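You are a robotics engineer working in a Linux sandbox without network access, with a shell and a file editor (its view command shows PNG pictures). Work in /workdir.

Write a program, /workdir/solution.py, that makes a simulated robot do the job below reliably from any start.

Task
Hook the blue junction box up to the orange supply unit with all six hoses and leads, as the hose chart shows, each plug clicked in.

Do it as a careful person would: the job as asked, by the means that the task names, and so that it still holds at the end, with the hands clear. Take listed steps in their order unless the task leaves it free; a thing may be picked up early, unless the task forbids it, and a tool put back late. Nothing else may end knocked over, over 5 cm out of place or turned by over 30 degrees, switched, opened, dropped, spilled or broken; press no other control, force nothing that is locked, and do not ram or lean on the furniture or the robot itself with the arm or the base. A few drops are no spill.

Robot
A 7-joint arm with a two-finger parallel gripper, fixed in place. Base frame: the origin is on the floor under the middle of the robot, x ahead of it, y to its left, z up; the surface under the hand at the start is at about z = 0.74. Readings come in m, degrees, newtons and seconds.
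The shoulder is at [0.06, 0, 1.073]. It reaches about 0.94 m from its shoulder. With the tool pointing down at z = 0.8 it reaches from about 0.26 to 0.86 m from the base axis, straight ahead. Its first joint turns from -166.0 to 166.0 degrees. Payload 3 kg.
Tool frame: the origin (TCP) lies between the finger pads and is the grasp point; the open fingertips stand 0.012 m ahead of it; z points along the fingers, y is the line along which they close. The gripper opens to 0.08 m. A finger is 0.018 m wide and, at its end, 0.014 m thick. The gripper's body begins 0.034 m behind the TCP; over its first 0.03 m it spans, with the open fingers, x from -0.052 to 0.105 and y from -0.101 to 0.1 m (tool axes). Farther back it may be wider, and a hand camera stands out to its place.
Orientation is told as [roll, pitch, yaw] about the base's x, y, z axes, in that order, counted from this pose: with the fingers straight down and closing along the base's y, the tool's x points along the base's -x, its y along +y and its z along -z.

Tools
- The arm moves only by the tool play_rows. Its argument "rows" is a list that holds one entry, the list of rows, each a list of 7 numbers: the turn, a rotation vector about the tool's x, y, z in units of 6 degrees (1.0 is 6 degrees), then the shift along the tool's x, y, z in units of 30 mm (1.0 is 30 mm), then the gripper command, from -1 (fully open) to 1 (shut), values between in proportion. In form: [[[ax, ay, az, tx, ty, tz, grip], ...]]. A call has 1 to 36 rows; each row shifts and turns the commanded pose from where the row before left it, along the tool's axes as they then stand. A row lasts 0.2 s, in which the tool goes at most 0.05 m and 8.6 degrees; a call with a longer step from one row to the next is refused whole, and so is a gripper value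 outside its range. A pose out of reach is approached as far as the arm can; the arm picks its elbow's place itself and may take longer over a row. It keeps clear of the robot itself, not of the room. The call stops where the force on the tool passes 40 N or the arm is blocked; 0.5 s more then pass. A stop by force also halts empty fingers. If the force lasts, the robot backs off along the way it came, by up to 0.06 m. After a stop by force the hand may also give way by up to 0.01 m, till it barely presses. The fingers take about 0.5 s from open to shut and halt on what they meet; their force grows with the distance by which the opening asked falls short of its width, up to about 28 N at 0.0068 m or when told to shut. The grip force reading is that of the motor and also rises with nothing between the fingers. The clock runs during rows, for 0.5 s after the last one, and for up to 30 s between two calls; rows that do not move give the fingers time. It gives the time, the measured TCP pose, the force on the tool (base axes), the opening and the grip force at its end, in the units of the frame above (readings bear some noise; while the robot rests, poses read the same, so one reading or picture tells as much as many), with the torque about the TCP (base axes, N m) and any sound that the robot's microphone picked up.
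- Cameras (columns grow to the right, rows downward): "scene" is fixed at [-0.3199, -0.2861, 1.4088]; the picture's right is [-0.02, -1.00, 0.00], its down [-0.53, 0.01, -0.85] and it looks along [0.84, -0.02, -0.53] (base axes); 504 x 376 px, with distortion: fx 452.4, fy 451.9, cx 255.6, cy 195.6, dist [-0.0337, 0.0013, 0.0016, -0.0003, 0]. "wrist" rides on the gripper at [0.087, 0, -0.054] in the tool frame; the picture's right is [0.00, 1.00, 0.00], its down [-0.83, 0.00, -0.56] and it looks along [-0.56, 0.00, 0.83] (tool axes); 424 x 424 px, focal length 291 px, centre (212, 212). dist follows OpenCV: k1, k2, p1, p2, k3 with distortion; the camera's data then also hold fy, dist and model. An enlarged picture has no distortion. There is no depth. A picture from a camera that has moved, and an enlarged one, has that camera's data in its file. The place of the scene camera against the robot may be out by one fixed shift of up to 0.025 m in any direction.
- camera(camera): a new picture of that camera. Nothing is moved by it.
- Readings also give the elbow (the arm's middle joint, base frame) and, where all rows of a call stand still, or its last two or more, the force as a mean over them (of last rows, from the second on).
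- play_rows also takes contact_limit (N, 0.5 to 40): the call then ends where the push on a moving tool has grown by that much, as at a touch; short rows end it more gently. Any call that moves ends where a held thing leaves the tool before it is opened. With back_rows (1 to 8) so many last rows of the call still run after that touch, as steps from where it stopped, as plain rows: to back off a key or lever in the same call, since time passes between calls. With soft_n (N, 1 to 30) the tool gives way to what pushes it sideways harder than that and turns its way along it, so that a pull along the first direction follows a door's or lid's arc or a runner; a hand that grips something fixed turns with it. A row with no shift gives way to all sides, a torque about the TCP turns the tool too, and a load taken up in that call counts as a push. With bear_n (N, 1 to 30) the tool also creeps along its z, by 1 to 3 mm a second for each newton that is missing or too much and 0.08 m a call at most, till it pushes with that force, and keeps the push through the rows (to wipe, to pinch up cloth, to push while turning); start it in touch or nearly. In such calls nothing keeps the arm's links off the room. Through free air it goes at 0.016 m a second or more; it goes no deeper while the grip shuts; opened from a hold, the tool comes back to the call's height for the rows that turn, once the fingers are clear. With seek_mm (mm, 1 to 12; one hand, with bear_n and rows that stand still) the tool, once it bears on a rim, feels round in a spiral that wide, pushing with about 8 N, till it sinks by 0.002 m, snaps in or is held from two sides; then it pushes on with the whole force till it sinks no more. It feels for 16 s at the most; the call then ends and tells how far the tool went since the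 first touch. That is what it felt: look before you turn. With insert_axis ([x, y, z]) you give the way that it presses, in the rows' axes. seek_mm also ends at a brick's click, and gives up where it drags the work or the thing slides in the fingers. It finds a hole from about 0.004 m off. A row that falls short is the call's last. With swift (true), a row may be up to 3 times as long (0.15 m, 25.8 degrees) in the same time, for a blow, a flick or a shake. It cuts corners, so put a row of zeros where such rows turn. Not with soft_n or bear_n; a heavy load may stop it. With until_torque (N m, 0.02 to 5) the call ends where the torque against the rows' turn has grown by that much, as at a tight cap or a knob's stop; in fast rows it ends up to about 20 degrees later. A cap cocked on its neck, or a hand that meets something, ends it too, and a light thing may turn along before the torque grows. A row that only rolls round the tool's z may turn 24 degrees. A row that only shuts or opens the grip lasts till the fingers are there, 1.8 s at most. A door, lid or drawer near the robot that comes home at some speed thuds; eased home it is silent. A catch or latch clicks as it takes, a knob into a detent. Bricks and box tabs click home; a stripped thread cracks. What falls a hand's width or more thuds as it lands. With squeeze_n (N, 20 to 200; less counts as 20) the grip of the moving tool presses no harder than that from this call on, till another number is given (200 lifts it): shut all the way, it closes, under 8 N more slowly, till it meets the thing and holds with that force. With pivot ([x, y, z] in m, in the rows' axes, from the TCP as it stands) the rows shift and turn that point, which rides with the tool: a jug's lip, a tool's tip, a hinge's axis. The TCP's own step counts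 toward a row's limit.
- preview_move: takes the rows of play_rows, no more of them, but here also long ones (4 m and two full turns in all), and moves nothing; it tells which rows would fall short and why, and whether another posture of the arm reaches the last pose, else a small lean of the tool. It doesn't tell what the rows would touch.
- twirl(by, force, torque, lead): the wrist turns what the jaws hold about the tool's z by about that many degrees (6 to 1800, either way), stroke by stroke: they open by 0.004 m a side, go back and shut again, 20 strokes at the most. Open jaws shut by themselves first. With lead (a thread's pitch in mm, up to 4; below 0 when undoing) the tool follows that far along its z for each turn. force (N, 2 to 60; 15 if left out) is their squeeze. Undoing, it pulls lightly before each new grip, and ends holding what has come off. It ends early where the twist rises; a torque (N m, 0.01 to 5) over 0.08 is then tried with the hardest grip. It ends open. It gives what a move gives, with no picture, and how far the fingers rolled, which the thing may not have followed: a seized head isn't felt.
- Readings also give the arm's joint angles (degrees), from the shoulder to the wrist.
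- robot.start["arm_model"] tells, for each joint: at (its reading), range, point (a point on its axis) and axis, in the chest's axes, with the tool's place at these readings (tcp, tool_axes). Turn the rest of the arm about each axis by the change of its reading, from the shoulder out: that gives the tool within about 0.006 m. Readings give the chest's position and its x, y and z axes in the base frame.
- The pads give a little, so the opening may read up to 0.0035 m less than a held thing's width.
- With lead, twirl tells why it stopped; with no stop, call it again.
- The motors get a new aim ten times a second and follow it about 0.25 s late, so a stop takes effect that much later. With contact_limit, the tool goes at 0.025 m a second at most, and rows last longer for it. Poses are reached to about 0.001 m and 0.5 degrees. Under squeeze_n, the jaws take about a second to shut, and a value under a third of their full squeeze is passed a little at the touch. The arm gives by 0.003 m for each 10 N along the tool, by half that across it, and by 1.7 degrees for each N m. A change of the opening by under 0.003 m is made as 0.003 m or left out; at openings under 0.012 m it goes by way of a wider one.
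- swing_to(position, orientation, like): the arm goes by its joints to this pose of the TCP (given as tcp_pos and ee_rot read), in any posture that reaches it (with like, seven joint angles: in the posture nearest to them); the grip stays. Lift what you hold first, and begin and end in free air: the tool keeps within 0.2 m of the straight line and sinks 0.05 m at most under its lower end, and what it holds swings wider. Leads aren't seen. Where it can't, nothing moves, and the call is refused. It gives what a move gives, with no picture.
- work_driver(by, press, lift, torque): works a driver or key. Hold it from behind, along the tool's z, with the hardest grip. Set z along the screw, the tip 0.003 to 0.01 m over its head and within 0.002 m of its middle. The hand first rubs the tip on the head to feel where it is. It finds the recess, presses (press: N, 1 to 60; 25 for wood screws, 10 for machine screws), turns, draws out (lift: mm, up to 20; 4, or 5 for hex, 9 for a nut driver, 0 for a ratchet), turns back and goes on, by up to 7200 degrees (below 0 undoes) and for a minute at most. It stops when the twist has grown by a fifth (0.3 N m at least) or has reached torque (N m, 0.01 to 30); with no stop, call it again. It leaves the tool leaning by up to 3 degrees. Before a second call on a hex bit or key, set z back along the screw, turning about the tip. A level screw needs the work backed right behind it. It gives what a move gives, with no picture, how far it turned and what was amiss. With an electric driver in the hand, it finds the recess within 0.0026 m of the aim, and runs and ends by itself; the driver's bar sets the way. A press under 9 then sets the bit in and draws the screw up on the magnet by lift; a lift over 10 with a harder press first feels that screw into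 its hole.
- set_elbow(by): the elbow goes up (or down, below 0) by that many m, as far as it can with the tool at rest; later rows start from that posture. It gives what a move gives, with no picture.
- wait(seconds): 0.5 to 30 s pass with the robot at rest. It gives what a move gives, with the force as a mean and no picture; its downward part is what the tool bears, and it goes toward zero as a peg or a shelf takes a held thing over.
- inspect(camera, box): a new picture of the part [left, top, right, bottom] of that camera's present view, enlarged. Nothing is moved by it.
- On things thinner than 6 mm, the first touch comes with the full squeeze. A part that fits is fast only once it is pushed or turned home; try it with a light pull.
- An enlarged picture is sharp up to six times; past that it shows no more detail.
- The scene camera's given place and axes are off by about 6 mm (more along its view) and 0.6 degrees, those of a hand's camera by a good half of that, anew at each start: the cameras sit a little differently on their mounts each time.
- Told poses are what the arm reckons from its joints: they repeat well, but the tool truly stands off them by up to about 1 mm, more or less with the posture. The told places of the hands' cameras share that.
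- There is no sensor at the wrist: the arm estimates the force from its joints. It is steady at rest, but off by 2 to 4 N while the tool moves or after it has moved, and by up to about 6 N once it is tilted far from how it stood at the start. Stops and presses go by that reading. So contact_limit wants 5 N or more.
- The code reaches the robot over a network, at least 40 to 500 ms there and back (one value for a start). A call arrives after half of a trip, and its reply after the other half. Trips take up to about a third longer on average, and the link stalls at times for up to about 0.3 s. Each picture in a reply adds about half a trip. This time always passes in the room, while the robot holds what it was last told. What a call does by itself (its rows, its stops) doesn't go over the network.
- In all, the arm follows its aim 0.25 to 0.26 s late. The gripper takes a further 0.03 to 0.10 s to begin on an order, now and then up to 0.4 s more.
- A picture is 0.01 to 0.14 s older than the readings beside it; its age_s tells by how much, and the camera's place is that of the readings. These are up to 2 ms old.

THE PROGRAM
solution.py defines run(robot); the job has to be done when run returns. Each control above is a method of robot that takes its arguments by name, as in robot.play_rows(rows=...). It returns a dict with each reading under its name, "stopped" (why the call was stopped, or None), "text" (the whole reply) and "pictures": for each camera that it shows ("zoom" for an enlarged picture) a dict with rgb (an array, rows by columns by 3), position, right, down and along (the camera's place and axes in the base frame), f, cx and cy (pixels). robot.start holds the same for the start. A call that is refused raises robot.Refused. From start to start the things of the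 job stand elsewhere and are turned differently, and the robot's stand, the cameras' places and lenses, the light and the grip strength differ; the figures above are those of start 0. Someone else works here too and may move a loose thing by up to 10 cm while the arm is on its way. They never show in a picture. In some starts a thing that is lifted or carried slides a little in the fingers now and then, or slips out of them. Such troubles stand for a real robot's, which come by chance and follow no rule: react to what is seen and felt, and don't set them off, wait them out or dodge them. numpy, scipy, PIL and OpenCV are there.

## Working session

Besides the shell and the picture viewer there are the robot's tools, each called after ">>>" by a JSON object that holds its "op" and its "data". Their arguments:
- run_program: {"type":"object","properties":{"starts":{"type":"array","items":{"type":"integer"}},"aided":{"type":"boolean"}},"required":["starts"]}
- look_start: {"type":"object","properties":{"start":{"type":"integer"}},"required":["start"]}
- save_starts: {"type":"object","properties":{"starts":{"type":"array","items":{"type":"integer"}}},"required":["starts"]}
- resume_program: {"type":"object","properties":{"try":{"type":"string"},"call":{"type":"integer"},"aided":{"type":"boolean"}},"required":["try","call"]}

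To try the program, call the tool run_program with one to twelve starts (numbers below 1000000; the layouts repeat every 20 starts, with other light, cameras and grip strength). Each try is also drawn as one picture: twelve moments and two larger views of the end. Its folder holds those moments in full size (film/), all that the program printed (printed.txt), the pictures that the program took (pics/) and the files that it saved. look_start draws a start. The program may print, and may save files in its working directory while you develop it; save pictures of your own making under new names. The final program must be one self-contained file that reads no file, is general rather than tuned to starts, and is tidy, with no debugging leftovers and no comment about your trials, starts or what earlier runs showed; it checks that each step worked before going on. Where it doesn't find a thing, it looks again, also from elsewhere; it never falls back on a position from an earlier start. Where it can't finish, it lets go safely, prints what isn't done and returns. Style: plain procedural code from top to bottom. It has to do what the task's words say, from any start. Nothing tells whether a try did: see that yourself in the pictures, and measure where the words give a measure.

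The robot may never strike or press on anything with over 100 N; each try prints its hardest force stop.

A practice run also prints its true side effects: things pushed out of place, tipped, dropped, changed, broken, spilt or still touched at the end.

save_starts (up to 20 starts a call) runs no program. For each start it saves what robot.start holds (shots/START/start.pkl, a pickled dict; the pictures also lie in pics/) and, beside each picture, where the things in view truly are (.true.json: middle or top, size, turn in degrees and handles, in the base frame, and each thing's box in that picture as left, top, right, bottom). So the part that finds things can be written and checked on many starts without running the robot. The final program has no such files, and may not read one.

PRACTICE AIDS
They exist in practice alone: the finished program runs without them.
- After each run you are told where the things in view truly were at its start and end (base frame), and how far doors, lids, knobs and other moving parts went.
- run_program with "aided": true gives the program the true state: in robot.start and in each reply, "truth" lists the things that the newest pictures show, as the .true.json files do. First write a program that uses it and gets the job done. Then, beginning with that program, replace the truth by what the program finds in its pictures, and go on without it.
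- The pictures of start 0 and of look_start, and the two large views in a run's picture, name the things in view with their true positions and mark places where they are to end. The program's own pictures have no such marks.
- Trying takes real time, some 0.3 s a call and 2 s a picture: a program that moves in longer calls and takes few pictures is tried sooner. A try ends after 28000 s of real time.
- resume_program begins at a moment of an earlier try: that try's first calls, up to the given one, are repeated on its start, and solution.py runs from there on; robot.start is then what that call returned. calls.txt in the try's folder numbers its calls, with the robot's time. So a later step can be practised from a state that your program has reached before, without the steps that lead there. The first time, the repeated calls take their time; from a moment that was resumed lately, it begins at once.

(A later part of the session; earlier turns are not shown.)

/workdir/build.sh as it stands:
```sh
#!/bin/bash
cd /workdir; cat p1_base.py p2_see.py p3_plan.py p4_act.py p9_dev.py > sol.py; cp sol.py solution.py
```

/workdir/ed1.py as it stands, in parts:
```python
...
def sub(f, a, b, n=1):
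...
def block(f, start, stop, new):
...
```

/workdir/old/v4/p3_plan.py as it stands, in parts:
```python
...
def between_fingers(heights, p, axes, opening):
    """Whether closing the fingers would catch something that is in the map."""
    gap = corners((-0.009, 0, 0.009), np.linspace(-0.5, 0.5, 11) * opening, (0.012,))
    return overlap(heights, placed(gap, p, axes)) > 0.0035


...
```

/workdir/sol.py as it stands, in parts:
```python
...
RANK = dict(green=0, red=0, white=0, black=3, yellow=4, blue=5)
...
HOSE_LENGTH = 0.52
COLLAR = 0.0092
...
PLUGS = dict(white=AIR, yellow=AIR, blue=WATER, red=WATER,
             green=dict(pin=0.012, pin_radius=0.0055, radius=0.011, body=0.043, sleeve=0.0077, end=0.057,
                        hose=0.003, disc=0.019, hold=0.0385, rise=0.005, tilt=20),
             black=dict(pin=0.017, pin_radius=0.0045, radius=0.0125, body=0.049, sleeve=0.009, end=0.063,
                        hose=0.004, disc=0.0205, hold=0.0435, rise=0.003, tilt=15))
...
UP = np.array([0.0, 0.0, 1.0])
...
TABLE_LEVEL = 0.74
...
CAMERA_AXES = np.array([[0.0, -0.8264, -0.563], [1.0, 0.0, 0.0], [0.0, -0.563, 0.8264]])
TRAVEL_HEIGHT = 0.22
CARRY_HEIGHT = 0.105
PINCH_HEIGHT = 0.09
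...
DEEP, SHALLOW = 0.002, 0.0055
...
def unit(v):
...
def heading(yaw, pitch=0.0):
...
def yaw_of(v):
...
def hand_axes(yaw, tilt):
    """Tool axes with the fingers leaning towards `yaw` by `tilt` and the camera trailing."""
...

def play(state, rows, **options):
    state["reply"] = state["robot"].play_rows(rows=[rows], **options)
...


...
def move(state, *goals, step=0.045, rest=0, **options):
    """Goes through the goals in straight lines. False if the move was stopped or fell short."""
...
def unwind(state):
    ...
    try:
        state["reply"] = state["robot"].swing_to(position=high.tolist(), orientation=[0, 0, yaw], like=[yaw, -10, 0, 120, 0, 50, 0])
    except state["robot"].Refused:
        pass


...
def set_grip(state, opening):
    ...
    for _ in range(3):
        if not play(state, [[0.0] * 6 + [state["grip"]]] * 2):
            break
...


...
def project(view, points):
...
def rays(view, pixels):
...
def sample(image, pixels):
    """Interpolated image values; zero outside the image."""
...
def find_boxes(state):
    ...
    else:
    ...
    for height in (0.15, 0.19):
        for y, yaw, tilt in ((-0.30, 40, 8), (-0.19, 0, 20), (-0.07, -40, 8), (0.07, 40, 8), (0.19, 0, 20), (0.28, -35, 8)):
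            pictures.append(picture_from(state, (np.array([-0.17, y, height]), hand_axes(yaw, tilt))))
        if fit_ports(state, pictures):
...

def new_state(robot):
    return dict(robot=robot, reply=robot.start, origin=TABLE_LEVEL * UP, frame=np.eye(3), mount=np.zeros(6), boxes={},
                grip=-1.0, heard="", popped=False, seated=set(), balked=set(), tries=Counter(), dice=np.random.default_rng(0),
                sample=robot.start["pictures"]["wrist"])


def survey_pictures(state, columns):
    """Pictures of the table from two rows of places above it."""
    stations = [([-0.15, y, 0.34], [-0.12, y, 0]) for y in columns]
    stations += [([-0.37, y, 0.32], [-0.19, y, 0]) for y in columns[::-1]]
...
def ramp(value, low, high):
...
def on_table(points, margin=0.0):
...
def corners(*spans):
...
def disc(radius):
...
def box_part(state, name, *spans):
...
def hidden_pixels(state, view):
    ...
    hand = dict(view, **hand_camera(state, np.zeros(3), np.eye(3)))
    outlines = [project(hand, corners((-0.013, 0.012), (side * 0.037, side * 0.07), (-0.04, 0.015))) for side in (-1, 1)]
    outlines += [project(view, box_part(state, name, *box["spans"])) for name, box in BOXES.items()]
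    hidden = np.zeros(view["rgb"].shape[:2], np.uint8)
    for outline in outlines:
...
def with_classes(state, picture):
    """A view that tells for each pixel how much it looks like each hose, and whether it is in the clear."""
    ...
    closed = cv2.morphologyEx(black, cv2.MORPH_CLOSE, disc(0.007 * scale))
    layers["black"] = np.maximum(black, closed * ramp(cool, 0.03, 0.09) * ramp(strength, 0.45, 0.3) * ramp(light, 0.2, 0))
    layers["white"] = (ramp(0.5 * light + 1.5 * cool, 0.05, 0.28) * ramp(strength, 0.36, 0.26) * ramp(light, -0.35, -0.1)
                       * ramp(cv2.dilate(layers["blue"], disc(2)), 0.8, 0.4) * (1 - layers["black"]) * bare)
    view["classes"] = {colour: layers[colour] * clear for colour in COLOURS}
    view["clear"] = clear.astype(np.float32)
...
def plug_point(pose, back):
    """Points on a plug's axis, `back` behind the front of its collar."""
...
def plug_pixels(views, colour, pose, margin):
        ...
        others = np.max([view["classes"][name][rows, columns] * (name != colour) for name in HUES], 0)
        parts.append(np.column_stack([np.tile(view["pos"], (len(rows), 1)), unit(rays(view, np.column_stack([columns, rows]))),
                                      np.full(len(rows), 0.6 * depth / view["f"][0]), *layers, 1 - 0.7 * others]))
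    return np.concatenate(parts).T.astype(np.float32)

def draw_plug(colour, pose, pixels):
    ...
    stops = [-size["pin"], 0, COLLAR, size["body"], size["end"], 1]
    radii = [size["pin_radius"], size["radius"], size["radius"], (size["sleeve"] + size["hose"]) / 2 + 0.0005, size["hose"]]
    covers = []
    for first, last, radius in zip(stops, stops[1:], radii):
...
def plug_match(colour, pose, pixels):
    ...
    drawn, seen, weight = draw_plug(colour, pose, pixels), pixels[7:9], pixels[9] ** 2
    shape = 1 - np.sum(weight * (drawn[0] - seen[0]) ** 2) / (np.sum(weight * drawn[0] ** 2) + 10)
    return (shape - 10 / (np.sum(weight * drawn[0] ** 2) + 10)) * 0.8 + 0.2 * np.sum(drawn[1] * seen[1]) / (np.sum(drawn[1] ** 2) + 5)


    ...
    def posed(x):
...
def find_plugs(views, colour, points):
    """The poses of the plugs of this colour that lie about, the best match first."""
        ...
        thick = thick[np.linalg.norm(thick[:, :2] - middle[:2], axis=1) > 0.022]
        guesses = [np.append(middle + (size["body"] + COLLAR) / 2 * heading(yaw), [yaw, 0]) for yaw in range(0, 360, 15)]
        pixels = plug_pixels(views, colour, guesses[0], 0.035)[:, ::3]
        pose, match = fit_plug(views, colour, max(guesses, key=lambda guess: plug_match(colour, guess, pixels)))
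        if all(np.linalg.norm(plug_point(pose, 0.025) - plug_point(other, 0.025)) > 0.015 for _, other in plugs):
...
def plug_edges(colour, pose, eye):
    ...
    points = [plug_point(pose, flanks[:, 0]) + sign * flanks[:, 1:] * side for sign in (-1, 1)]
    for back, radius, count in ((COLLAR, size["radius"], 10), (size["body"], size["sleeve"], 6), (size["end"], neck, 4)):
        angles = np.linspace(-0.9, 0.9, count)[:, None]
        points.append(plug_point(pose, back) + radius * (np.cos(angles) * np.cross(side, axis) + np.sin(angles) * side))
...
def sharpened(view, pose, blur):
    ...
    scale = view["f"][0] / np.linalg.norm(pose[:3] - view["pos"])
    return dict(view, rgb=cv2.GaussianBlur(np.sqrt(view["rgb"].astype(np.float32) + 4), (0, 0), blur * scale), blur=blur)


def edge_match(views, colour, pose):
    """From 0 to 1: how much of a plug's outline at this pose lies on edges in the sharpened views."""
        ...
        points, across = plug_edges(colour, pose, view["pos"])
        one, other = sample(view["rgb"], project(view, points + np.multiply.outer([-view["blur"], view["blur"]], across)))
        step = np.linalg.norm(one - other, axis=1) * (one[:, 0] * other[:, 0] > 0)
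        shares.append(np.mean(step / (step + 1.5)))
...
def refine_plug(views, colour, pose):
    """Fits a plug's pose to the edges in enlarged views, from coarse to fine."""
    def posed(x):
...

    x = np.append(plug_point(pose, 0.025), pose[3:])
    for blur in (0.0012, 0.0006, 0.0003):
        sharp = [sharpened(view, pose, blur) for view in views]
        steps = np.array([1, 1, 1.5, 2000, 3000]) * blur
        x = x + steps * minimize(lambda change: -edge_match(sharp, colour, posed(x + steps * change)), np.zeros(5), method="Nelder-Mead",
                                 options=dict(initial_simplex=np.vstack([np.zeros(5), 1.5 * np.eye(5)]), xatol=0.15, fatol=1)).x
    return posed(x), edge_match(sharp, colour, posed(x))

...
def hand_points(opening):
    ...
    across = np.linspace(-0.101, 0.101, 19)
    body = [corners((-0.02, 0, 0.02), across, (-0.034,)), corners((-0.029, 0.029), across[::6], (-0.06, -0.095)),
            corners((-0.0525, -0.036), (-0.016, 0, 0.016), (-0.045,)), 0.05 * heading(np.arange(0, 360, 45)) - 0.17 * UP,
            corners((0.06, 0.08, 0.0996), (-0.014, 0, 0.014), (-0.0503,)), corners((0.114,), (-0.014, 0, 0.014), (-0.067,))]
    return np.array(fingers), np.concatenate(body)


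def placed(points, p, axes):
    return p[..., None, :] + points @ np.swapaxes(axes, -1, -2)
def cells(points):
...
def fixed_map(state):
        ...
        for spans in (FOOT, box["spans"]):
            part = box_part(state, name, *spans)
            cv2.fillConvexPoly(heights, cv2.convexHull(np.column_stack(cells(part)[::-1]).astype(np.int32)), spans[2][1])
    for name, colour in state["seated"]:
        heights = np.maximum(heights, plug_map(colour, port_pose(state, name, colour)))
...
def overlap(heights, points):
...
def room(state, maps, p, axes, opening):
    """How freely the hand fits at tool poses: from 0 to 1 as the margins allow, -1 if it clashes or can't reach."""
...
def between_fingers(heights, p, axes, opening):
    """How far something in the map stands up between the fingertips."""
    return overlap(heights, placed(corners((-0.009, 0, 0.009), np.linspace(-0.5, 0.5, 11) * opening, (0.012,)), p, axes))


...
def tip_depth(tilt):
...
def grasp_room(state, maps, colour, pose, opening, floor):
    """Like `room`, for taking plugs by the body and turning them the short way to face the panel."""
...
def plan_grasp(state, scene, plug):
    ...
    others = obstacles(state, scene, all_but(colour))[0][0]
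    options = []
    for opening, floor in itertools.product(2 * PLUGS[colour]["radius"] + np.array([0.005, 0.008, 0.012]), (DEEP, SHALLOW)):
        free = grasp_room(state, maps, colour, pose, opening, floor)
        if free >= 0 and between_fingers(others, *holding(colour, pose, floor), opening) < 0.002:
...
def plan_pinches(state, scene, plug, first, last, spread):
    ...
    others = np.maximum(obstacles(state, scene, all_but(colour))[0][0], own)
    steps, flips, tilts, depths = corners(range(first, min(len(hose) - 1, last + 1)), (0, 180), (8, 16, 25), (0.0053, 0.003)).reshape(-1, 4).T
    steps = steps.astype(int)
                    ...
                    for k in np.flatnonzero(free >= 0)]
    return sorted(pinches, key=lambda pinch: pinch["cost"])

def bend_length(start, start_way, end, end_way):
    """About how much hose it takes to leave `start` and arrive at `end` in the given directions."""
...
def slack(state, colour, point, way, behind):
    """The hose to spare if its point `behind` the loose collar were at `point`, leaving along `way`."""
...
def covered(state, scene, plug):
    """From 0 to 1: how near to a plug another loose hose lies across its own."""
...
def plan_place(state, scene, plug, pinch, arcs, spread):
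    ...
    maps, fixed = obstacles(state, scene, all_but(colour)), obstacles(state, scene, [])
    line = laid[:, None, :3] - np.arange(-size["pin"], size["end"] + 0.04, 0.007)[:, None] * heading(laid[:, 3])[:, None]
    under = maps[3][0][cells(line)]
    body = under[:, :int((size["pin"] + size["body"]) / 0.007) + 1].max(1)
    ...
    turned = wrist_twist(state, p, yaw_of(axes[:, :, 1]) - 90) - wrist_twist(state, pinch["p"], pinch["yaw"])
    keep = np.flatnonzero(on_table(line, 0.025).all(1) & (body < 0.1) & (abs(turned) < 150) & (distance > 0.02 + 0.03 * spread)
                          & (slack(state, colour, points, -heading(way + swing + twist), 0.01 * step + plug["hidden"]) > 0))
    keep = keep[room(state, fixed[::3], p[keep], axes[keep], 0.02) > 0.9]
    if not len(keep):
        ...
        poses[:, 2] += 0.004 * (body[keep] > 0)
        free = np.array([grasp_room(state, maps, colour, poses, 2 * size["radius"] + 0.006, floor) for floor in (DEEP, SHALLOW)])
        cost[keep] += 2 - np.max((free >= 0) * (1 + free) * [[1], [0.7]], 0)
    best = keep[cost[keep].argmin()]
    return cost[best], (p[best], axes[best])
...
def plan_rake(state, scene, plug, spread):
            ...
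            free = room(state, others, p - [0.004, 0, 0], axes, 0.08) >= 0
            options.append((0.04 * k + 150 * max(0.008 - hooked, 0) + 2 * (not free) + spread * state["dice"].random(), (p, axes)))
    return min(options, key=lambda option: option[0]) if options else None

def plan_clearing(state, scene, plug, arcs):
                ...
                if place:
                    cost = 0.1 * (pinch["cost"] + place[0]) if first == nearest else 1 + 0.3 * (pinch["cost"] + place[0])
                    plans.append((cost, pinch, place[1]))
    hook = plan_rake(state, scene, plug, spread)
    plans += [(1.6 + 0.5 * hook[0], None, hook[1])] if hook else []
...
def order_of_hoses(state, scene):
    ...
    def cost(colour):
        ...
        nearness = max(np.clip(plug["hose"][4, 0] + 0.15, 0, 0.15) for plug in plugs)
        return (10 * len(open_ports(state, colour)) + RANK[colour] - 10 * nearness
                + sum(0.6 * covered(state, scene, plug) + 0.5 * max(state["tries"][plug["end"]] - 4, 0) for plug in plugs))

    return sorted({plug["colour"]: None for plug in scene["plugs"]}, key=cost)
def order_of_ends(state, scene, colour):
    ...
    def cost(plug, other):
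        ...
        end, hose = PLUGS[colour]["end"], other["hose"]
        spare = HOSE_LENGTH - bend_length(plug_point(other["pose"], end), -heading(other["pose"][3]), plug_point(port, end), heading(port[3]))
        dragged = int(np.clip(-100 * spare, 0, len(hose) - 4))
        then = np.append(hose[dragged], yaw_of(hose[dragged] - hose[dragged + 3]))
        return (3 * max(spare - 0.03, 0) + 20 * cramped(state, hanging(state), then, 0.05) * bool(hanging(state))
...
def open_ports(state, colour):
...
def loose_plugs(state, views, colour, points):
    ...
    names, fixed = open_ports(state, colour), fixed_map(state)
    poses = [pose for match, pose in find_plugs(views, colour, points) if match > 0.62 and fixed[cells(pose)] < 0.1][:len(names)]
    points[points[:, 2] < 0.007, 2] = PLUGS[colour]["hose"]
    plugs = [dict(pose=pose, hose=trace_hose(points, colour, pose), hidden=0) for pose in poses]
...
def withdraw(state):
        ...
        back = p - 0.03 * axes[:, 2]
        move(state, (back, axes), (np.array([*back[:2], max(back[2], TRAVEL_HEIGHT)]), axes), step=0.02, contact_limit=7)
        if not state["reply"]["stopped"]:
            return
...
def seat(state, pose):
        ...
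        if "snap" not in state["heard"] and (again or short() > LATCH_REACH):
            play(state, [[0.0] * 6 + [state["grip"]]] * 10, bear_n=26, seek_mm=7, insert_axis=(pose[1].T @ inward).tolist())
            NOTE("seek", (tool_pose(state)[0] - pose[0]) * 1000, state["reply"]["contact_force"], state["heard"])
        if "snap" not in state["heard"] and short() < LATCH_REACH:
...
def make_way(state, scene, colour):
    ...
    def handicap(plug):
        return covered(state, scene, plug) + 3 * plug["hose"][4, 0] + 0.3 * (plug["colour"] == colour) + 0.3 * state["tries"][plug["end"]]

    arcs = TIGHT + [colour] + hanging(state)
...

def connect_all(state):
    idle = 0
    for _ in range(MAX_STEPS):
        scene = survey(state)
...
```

```bash
cd /workdir && cp sol.py old/v20/sol_before_wrap.py && cat > ed3.py <<'EOF'
from ed1 import *
f='p1_base.py'
sub(f,'''        state["reply"] = state["robot"].swing_to(position=high.tolist(), orientation=[0, 0, yaw], like=[yaw, -10, 0, 120, 0, 50, 0])
''','''        state["reply"] = state["robot"].swing_to(position=high.tolist(), orientation=[0, 0, yaw],
                                                 like=[yaw, -10, 0, 120, 0, 50, 0])
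''')
sub(f,'''        for y, yaw, tilt in ((-0.30, 40, 8), (-0.19, 0, 20), (-0.07, -40, 8), (0.07, 40, 8), (0.19, 0, 20), (0.28, -35, 8)):
''','''        for y, yaw, tilt in PORT_VIEWS:
''')
sub(f,'''TRAVEL_HEIGHT = 0.22
''','''# Where the hand looks at the ports from: y, yaw and tilt.
PORT_VIEWS = (-0.30, 40, 8), (-0.19, 0, 20), (-0.07, -40, 8), (0.07, 40, 8), (0.19, 0, 20), (0.28, -35, 8)
TRAVEL_HEIGHT = 0.22
''')
block(f,'def new_state','def survey_pictures','''def new_state(robot):
    """What the program knows. `seated` holds the ends (box, colour) that are in, `balked` those whose plug
    has to be moved before it is taken again, and `tries` how often each plug was moved."""
    return dict(robot=robot, reply=robot.start, sample=robot.start["pictures"]["wrist"], grip=-1.0,
                origin=TABLE_LEVEL * UP, frame=np.eye(3), mount=np.zeros(6), boxes={}, heard="", popped=False,
                seated=set(), balked=set(), tries=Counter(), dice=np.random.default_rng(0))


''')
f='p2_see.py'
sub(f,'''    outlines = [project(hand, corners((-0.013, 0.012), (side * 0.037, side * 0.07), (-0.04, 0.015))) for side in (-1, 1)]
''','''    outlines = [project(hand, corners((-0.013, 0.012), (side * 0.037, side * 0.07), (-0.04, 0.015)))
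                for side in (-1, 1)]
''')
sub(f,'''    layers["black"] = np.maximum(black, closed * ramp(cool, 0.03, 0.09) * ramp(strength, 0.45, 0.3) * ramp(light, 0.2, 0))
    layers["white"] = (ramp(0.5 * light + 1.5 * cool, 0.05, 0.28) * ramp(strength, 0.36, 0.26) * ramp(light, -0.35, -0.1)
                       * ramp(cv2.dilate(layers["blue"], disc(2)), 0.8, 0.4) * (1 - layers["black"]) * bare)
''','''    gloss = closed * ramp(cool, 0.03, 0.09) * ramp(strength, 0.45, 0.3) * ramp(light, 0.2, 0)
    layers["black"] = np.maximum(black, gloss)
    pale = ramp(0.5 * light + 1.5 * cool, 0.05, 0.28) * ramp(strength, 0.36, 0.26) * ramp(light, -0.35, -0.1)
    layers["white"] = pale * ramp(cv2.dilate(layers["blue"], disc(2)), 0.8, 0.4) * (1 - layers["black"]) * bare
''')
sub(f,'''        parts.append(np.column_stack([np.tile(view["pos"], (len(rows), 1)), unit(rays(view, np.column_stack([columns, rows]))),
                                      np.full(len(rows), 0.6 * depth / view["f"][0]), *layers, 1 - 0.7 * others]))
''','''        starts, ways = np.tile(view["pos"], (len(rows), 1)), unit(rays(view, np.column_stack([columns, rows])))
        blur = np.full(len(rows), 0.6 * depth / view["f"][0])
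        parts.append(np.column_stack([starts, ways, blur, *layers, 1 - 0.7 * others]))
''')
sub(f,'''    radii = [size["pin_radius"], size["radius"], size["radius"], (size["sleeve"] + size["hose"]) / 2 + 0.0005, size["hose"]]
''','''    sleeve = (size["sleeve"] + size["hose"]) / 2 + 0.0005
    radii = [size["pin_radius"], size["radius"], size["radius"], sleeve, size["hose"]]
''')
sub(f,'''    shape = 1 - np.sum(weight * (drawn[0] - seen[0]) ** 2) / (np.sum(weight * drawn[0] ** 2) + 10)
    return (shape - 10 / (np.sum(weight * drawn[0] ** 2) + 10)) * 0.8 + 0.2 * np.sum(drawn[1] * seen[1]) / (np.sum(drawn[1] ** 2) + 5)
''','''    shape = 1 - (np.sum(weight * (drawn[0] - seen[0]) ** 2) + 10) / (np.sum(weight * drawn[0] ** 2) + 10)
    return 0.8 * shape + 0.2 * np.sum(drawn[1] * seen[1]) / (np.sum(drawn[1] ** 2) + 5)
''')
sub(f,'''        guesses = [np.append(middle + (size["body"] + COLLAR) / 2 * heading(yaw), [yaw, 0]) for yaw in range(0, 360, 15)]
''','''        guesses = [np.append(middle + (size["body"] + COLLAR) / 2 * heading(yaw), [yaw, 0])
                   for yaw in range(0, 360, 15)]
''')
sub(f,'''    for back, radius, count in ((COLLAR, size["radius"], 10), (size["body"], size["sleeve"], 6), (size["end"], neck, 4)):
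''','''    rings = (COLLAR, size["radius"], 10), (size["body"], size["sleeve"], 6), (size["end"], neck, 4)
    for back, radius, count in rings:
''')
sub(f,'''    return dict(view, rgb=cv2.GaussianBlur(np.sqrt(view["rgb"].astype(np.float32) + 4), (0, 0), blur * scale), blur=blur)
''','''    even = np.sqrt(view["rgb"].astype(np.float32) + 4)
    return dict(view, rgb=cv2.GaussianBlur(even, (0, 0), blur * scale), blur=blur)
''')
sub(f,'''        one, other = sample(view["rgb"], project(view, points + np.multiply.outer([-view["blur"], view["blur"]], across)))
''','''        sides = points + np.multiply.outer([-view["blur"], view["blur"]], across)
        one, other = sample(view["rgb"], project(view, sides))
''')
sub(f,'''    x = np.append(plug_point(pose, 0.025), pose[3:])
    for blur in''','''    def misfit(change):
        return -edge_match(sharp, colour, posed(x + steps * change))

    x = np.append(plug_point(pose, 0.025), pose[3:])
    options = dict(initial_simplex=np.vstack([np.zeros(5), 1.5 * np.eye(5)]), xatol=0.15, fatol=1)
    for blur in''')
block(f,'        x = x + steps * minimize(','    return posed(x), edge_match','''        x = x + steps * minimize(misfit, np.zeros(5), method="Nelder-Mead", options=options).x
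''')
f='p3_plan.py'
block(f,'    body = [corners((-0.02, 0, 0.02)','    return np.array(fingers)','''    body = [corners((-0.02, 0, 0.02), across, (-0.034,)),
            corners((-0.029, 0.029), across[::6], (-0.06, -0.095)),
            corners((-0.0525, -0.036), (-0.016, 0, 0.016), (-0.045,)),
            0.05 * heading(np.arange(0, 360, 45)) - 0.17 * UP,
            corners((0.06, 0.08, 0.0996), (-0.014, 0, 0.014), (-0.0503,)),
            corners((0.114,), (-0.014, 0, 0.014), (-0.067,))]
''')
sub(f,'''            part = box_part(state, name, *spans)
            cv2.fillConvexPoly(heights, cv2.convexHull(np.column_stack(cells(part)[::-1]).astype(np.int32)), spans[2][1])
''','''            outline = np.column_stack(cells(box_part(state, name, *spans))[::-1]).astype(np.int32)
            cv2.fillConvexPoly(heights, cv2.convexHull(outline), spans[2][1])
''')
sub(f,'''    return overlap(heights, placed(corners((-0.009, 0, 0.009), np.linspace(-0.5, 0.5, 11) * opening, (0.012,)), p, axes))
''','''    gap = corners((-0.009, 0, 0.009), np.linspace(-0.5, 0.5, 11) * opening, (0.012,))
    return overlap(heights, placed(gap, p, axes))
''')
sub(f,'''    options = []
    for opening, floor in itertools.product(2 * PLUGS[colour]["radius"] + np.array([0.005, 0.008, 0.012]), (DEEP, SHALLOW)):
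''','''    options, openings = [], 2 * PLUGS[colour]["radius"] + np.array([0.005, 0.008, 0.012])
    for opening, floor in itertools.product(openings, (DEEP, SHALLOW)):
''')
block(f,'    steps, flips, tilts, depths = corners','    return sorted(pinches','''    stretch_of_hose = range(first, min(len(hose) - 1, last + 1))
    steps, flips, tilts, depths = corners(stretch_of_hose, (0, 180), (8, 16, 25), (0.0053, 0.003)).reshape(-1, 4).T
    steps = steps.astype(int)
    p = hose[steps] * [1, 1, 0] + np.outer(np.maximum(hose[steps, 2] - depths, 0.0007) + tip_depth(tilts), UP)
    pinches = []
    for skew, berth in itertools.product((0, 20, -20, 35, -35, 48, -48, 58, -58, 65, -65), (0.004, 0.007)):
        across, along = abs(heading(skew)[:2])
        opening = min(0.08, 2 * (size["hose"] + berth + 0.009 * along) / across)
        yaws = yaw_of(hose[steps - 1] - hose[steps + 1]) + skew + flips
        axes = hand_axes(yaws, tilts)
        barred = (abs(skew) > 35) & (steps > 14) & (p[:, 0] < -0.1) | ~on_table(p)
        barred |= between_fingers(others, p, axes, opening) > 0.001
        free = np.where(barred, -1, room(state, maps, p, axes, opening))
        cost = (0.15 * (steps - first) + 0.006 * abs(skew) + 0.01 * tilts + 0.001 * flips - free - 60 * berth
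                - 150 * depths + 0.8 + spread * state["dice"].random(len(steps)))
        pinches += [dict(cost=cost[k], step=steps[k], p=p[k], yaw=yaws[k], skew=skew, tilt=tilts[k], flip=flips[k],
                         opening=opening) for k in np.flatnonzero(free >= 0)]
''')
sub(f,'stretch_of_hose','section',n=2)
sub(f,'''    line = laid[:, None, :3] - np.arange(-size["pin"], size["end"] + 0.04, 0.007)[:, None] * heading(laid[:, 3])[:, None]
''','''    backs = np.arange(-size["pin"], size["end"] + 0.04, 0.007)
    line = laid[:, None, :3] - backs[:, None] * heading(laid[:, 3])[:, None]
''')
block(f,'    keep = np.flatnonzero(on_table(line, 0.025)','    keep = keep[room(','''    spare = slack(state, colour, points, -heading(way + swing + twist), 0.01 * step + plug["hidden"])
    keep = np.flatnonzero(on_table(line, 0.025).all(1) & (body < 0.1) & (abs(turned) < 150) & (spare > 0)
                          & (distance > 0.02 + 0.03 * spread))
''')
sub(f,'''        free = np.array([grasp_room(state, maps, colour, poses, 2 * size["radius"] + 0.006, floor) for floor in (DEEP, SHALLOW)])
''','''        free = np.array([grasp_room(state, maps, colour, poses, 2 * size["radius"] + 0.006, floor)
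                         for floor in (DEEP, SHALLOW)])
''')
sub(f,'''            options.append((0.04 * k + 150 * max(0.008 - hooked, 0) + 2 * (not free) + spread * state["dice"].random(), (p, axes)))
''','''            cost = 0.04 * k + 150 * max(0.008 - hooked, 0) + 2 * (not free) + spread * state["dice"].random()
            options.append((cost, (p, axes)))
''')
sub(f,'''                    cost = 0.1 * (pinch["cost"] + place[0]) if first == nearest else 1 + 0.3 * (pinch["cost"] + place[0])
                    plans.append((cost, pinch, place[1]))
''','''                    cost = pinch["cost"] + place[0]
                    plans.append((0.1 * cost if first == nearest else 1 + 0.3 * cost, pinch, place[1]))
''')
sub(f,'''        return (10 * len(open_ports(state, colour)) + RANK[colour] - 10 * nearness
                + sum(0.6 * covered(state, scene, plug) + 0.5 * max(state["tries"][plug["end"]] - 4, 0) for plug in plugs))
''','''        trouble = [0.6 * covered(state, scene, plug) + 0.5 * max(state["tries"][plug["end"]] - 4, 0) for plug in plugs]
        return 10 * len(open_ports(state, colour)) + RANK[colour] - 10 * nearness + sum(trouble)
''')
sub(f,'''        spare = HOSE_LENGTH - bend_length(plug_point(other["pose"], end), -heading(other["pose"][3]), plug_point(port, end), heading(port[3]))
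''','''        spare = HOSE_LENGTH - bend_length(plug_point(other["pose"], end), -heading(other["pose"][3]),
                                          plug_point(port, end), heading(port[3]))
''')
f='p4_act.py'
sub(f,'''    poses = [pose for match, pose in find_plugs(views, colour, points) if match > 0.62 and fixed[cells(pose)] < 0.1][:len(names)]
''','''    found = find_plugs(views, colour, points)
    poses = [pose for match, pose in found if match > 0.62 and fixed[cells(pose)] < 0.1][:len(names)]
''')
sub(f,'''        move(state, (back, axes), (np.array([*back[:2], max(back[2], TRAVEL_HEIGHT)]), axes), step=0.02, contact_limit=7)
''','''        high = np.append(back[:2], max(back[2], TRAVEL_HEIGHT))
        move(state, (back, axes), (high, axes), step=0.02, contact_limit=7)
''')
sub(f,'''            play(state, [[0.0] * 6 + [state["grip"]]] * 10, bear_n=26, seek_mm=7, insert_axis=(pose[1].T @ inward).tolist())
''','''            play(state, still_rows(state, 10), bear_n=26, seek_mm=7, insert_axis=(pose[1].T @ inward).tolist())
''')
sub('p1_base.py','''play(state, [[0.0] * 6 + [state["grip"]]] * 2)''','play(state, still_rows(state, 2))')
sub('p1_base.py','''def play(state''','''def still_rows(state, count):
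    return [[0.0] * 6 + [state["grip"]]] * count


def play(state''')
sub(f,'''        return covered(state, scene, plug) + 3 * plug["hose"][4, 0] + 0.3 * (plug["colour"] == colour) + 0.3 * state["tries"][plug["end"]]
''','''        return (covered(state, scene, plug) + 3 * plug["hose"][4, 0] + 0.3 * (plug["colour"] == colour)
                + 0.3 * state["tries"][plug["end"]])
''')
sub(f,'''def connect_all(state):
''','''def connect_all(state):
    """Looks and takes one step, over and over, until all plugs are in or no way is left."""
''')
EOF
python3 ed3.py && ./build.sh && cat > final.py <<'EOF'
import ast,re
src=''.join(open(f).read() for f in ('p1_base.py','p2_see.py','p3_plan.py','p4_act.py'))
out=''.join(l for l in src.splitlines(True) if not re.match(r'\s*(NOTE|SCENE)\(',l))
assert 'NOTE' not in out and 'SCENE' not in out
tree=ast.parse(out)
open('solution.py','w').write(out); open('final_solution.py','w').write(out)
print(len(out.splitlines()),'lines; longest',max(map(len,out.splitlines())))
used={n.id for n in ast.walk(tree) if isinstance(n,ast.Name) and isinstance(n.ctx,ast.Load)}
for n in tree.body:
    names=[n.name] if isinstance(n,ast.FunctionDef) else [a.asname or a.name for a in n.names] if isinstance(n,(ast.Import,ast.ImportFrom)) else [m.id for m in ast.walk(n) if isinstance(m,ast.Name) and isinstance(m.ctx,ast.Store)]
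    for k in names:
        if k not in used and k!='run': print('unused global',k)
    if isinstance(n,ast.FunctionDef):
        ld={m.id for m in ast.walk(n) if isinstance(m,ast.Name) and isinstance(m.ctx,ast.Load)}
        st={m.id for m in ast.walk(n) if isinstance(m,ast.Name) and isinstance(m.ctx,ast.Store)}|{a.arg for m in ast.walk(n) if isinstance(m,ast.FunctionDef) for a in m.args.args}
        for k in st-ld-{'_'}: print('unused in',n.name,k)
EOF
python3 final.py; awk 'length>120{print FNR": "$0}' solution.py; cat e2.py | head -30
```

```text
1441 lines; longest 120
import os,sys
from dv import *
import sol
os.chdir('v'); open('notes.txt','w')
for fn in ('connect','shift_hose','rake','look_closely'): setattr(sol,fn,lambda *a:True)
ims=[]
for s in map(int,sys.argv[1:]):
    os.chdir('..'); st,pics=load(s); os.chdir('v'); st.update(seated=set(),balked=set(),tries=Counter(),dice=np.random.default_rng(0))
    t=time.time(); sc=read_table(st,[with_classes(st,p) for p in pics]); SCENE(st,sc); t1=time.time()
    take_step(st,sc); say(s,t1-t,time.time()-t1,[(p['colour'][:3],plan_grasp(st,sc,p) is not None) for p in sc['plugs'] if plan_grasp(st,sc,p) is None]); ims.append(DEV['im'])
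mont(ims,'m.png',2,330)
```

```bash
cd /workdir && cat > eq.py <<'EOF'
import pickle,copy,os,sys,numpy as np,importlib.util
def load(p,n):
    s=importlib.util.spec_from_file_location(n,p); m=importlib.util.module_from_spec(s); s.loader.exec_module(m); m.NOTE=lambda *a,**k:None; return m
A,B=load('old/v20/sol_before_wrap.py','a'),load('final_solution.py','b')
for run,steps in (('020_start150',(1,3,6,9)),('020_start145',(3,11,15))):
    L=pickle.load(open(f'runs/{run}/log.pkl','rb'))
    for k in steps:
        d=pickle.load(open(f'runs/{run}/scene{k:02d}.pkl','rb')); outs=[]
        pics=[o['pictures']['wrist'] for n,_,o in L[:d['n']+1] if n=='camera'][-6:]
        for M in (A,B):
            st=copy.deepcopy(d['state']); got=[]
            for fn in ('connect','shift_hose','rake'): setattr(M,fn,lambda s,*a,fn=fn:got.append((fn,str(a[-1]))) or True)
            M.look_closely=lambda *a:True
            views=[M.with_classes(st,p) for p in pics]
            sc=M.read_table(st,views); M.take_step(st,sc)
            r=M.refine_plug(views[:3],sc['plugs'][0]['colour'],sc['plugs'][0]['pose'])
            outs.append((got,np.round([p['pose'] for p in sc['plugs']],5).tolist(),np.round(r[0],5).tolist()))
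        print(run,k,outs[0]==outs[1],outs[0][0][0][0])
EOF
python3 eq.py
```

```text
020_start150 1 True shift_hose
020_start150 3 True rake
020_start150 6 True connect
020_start150 9 True connect
020_start145 3 True shift_hose
020_start145 11 True shift_hose
020_start145 15 True shift_hose
```

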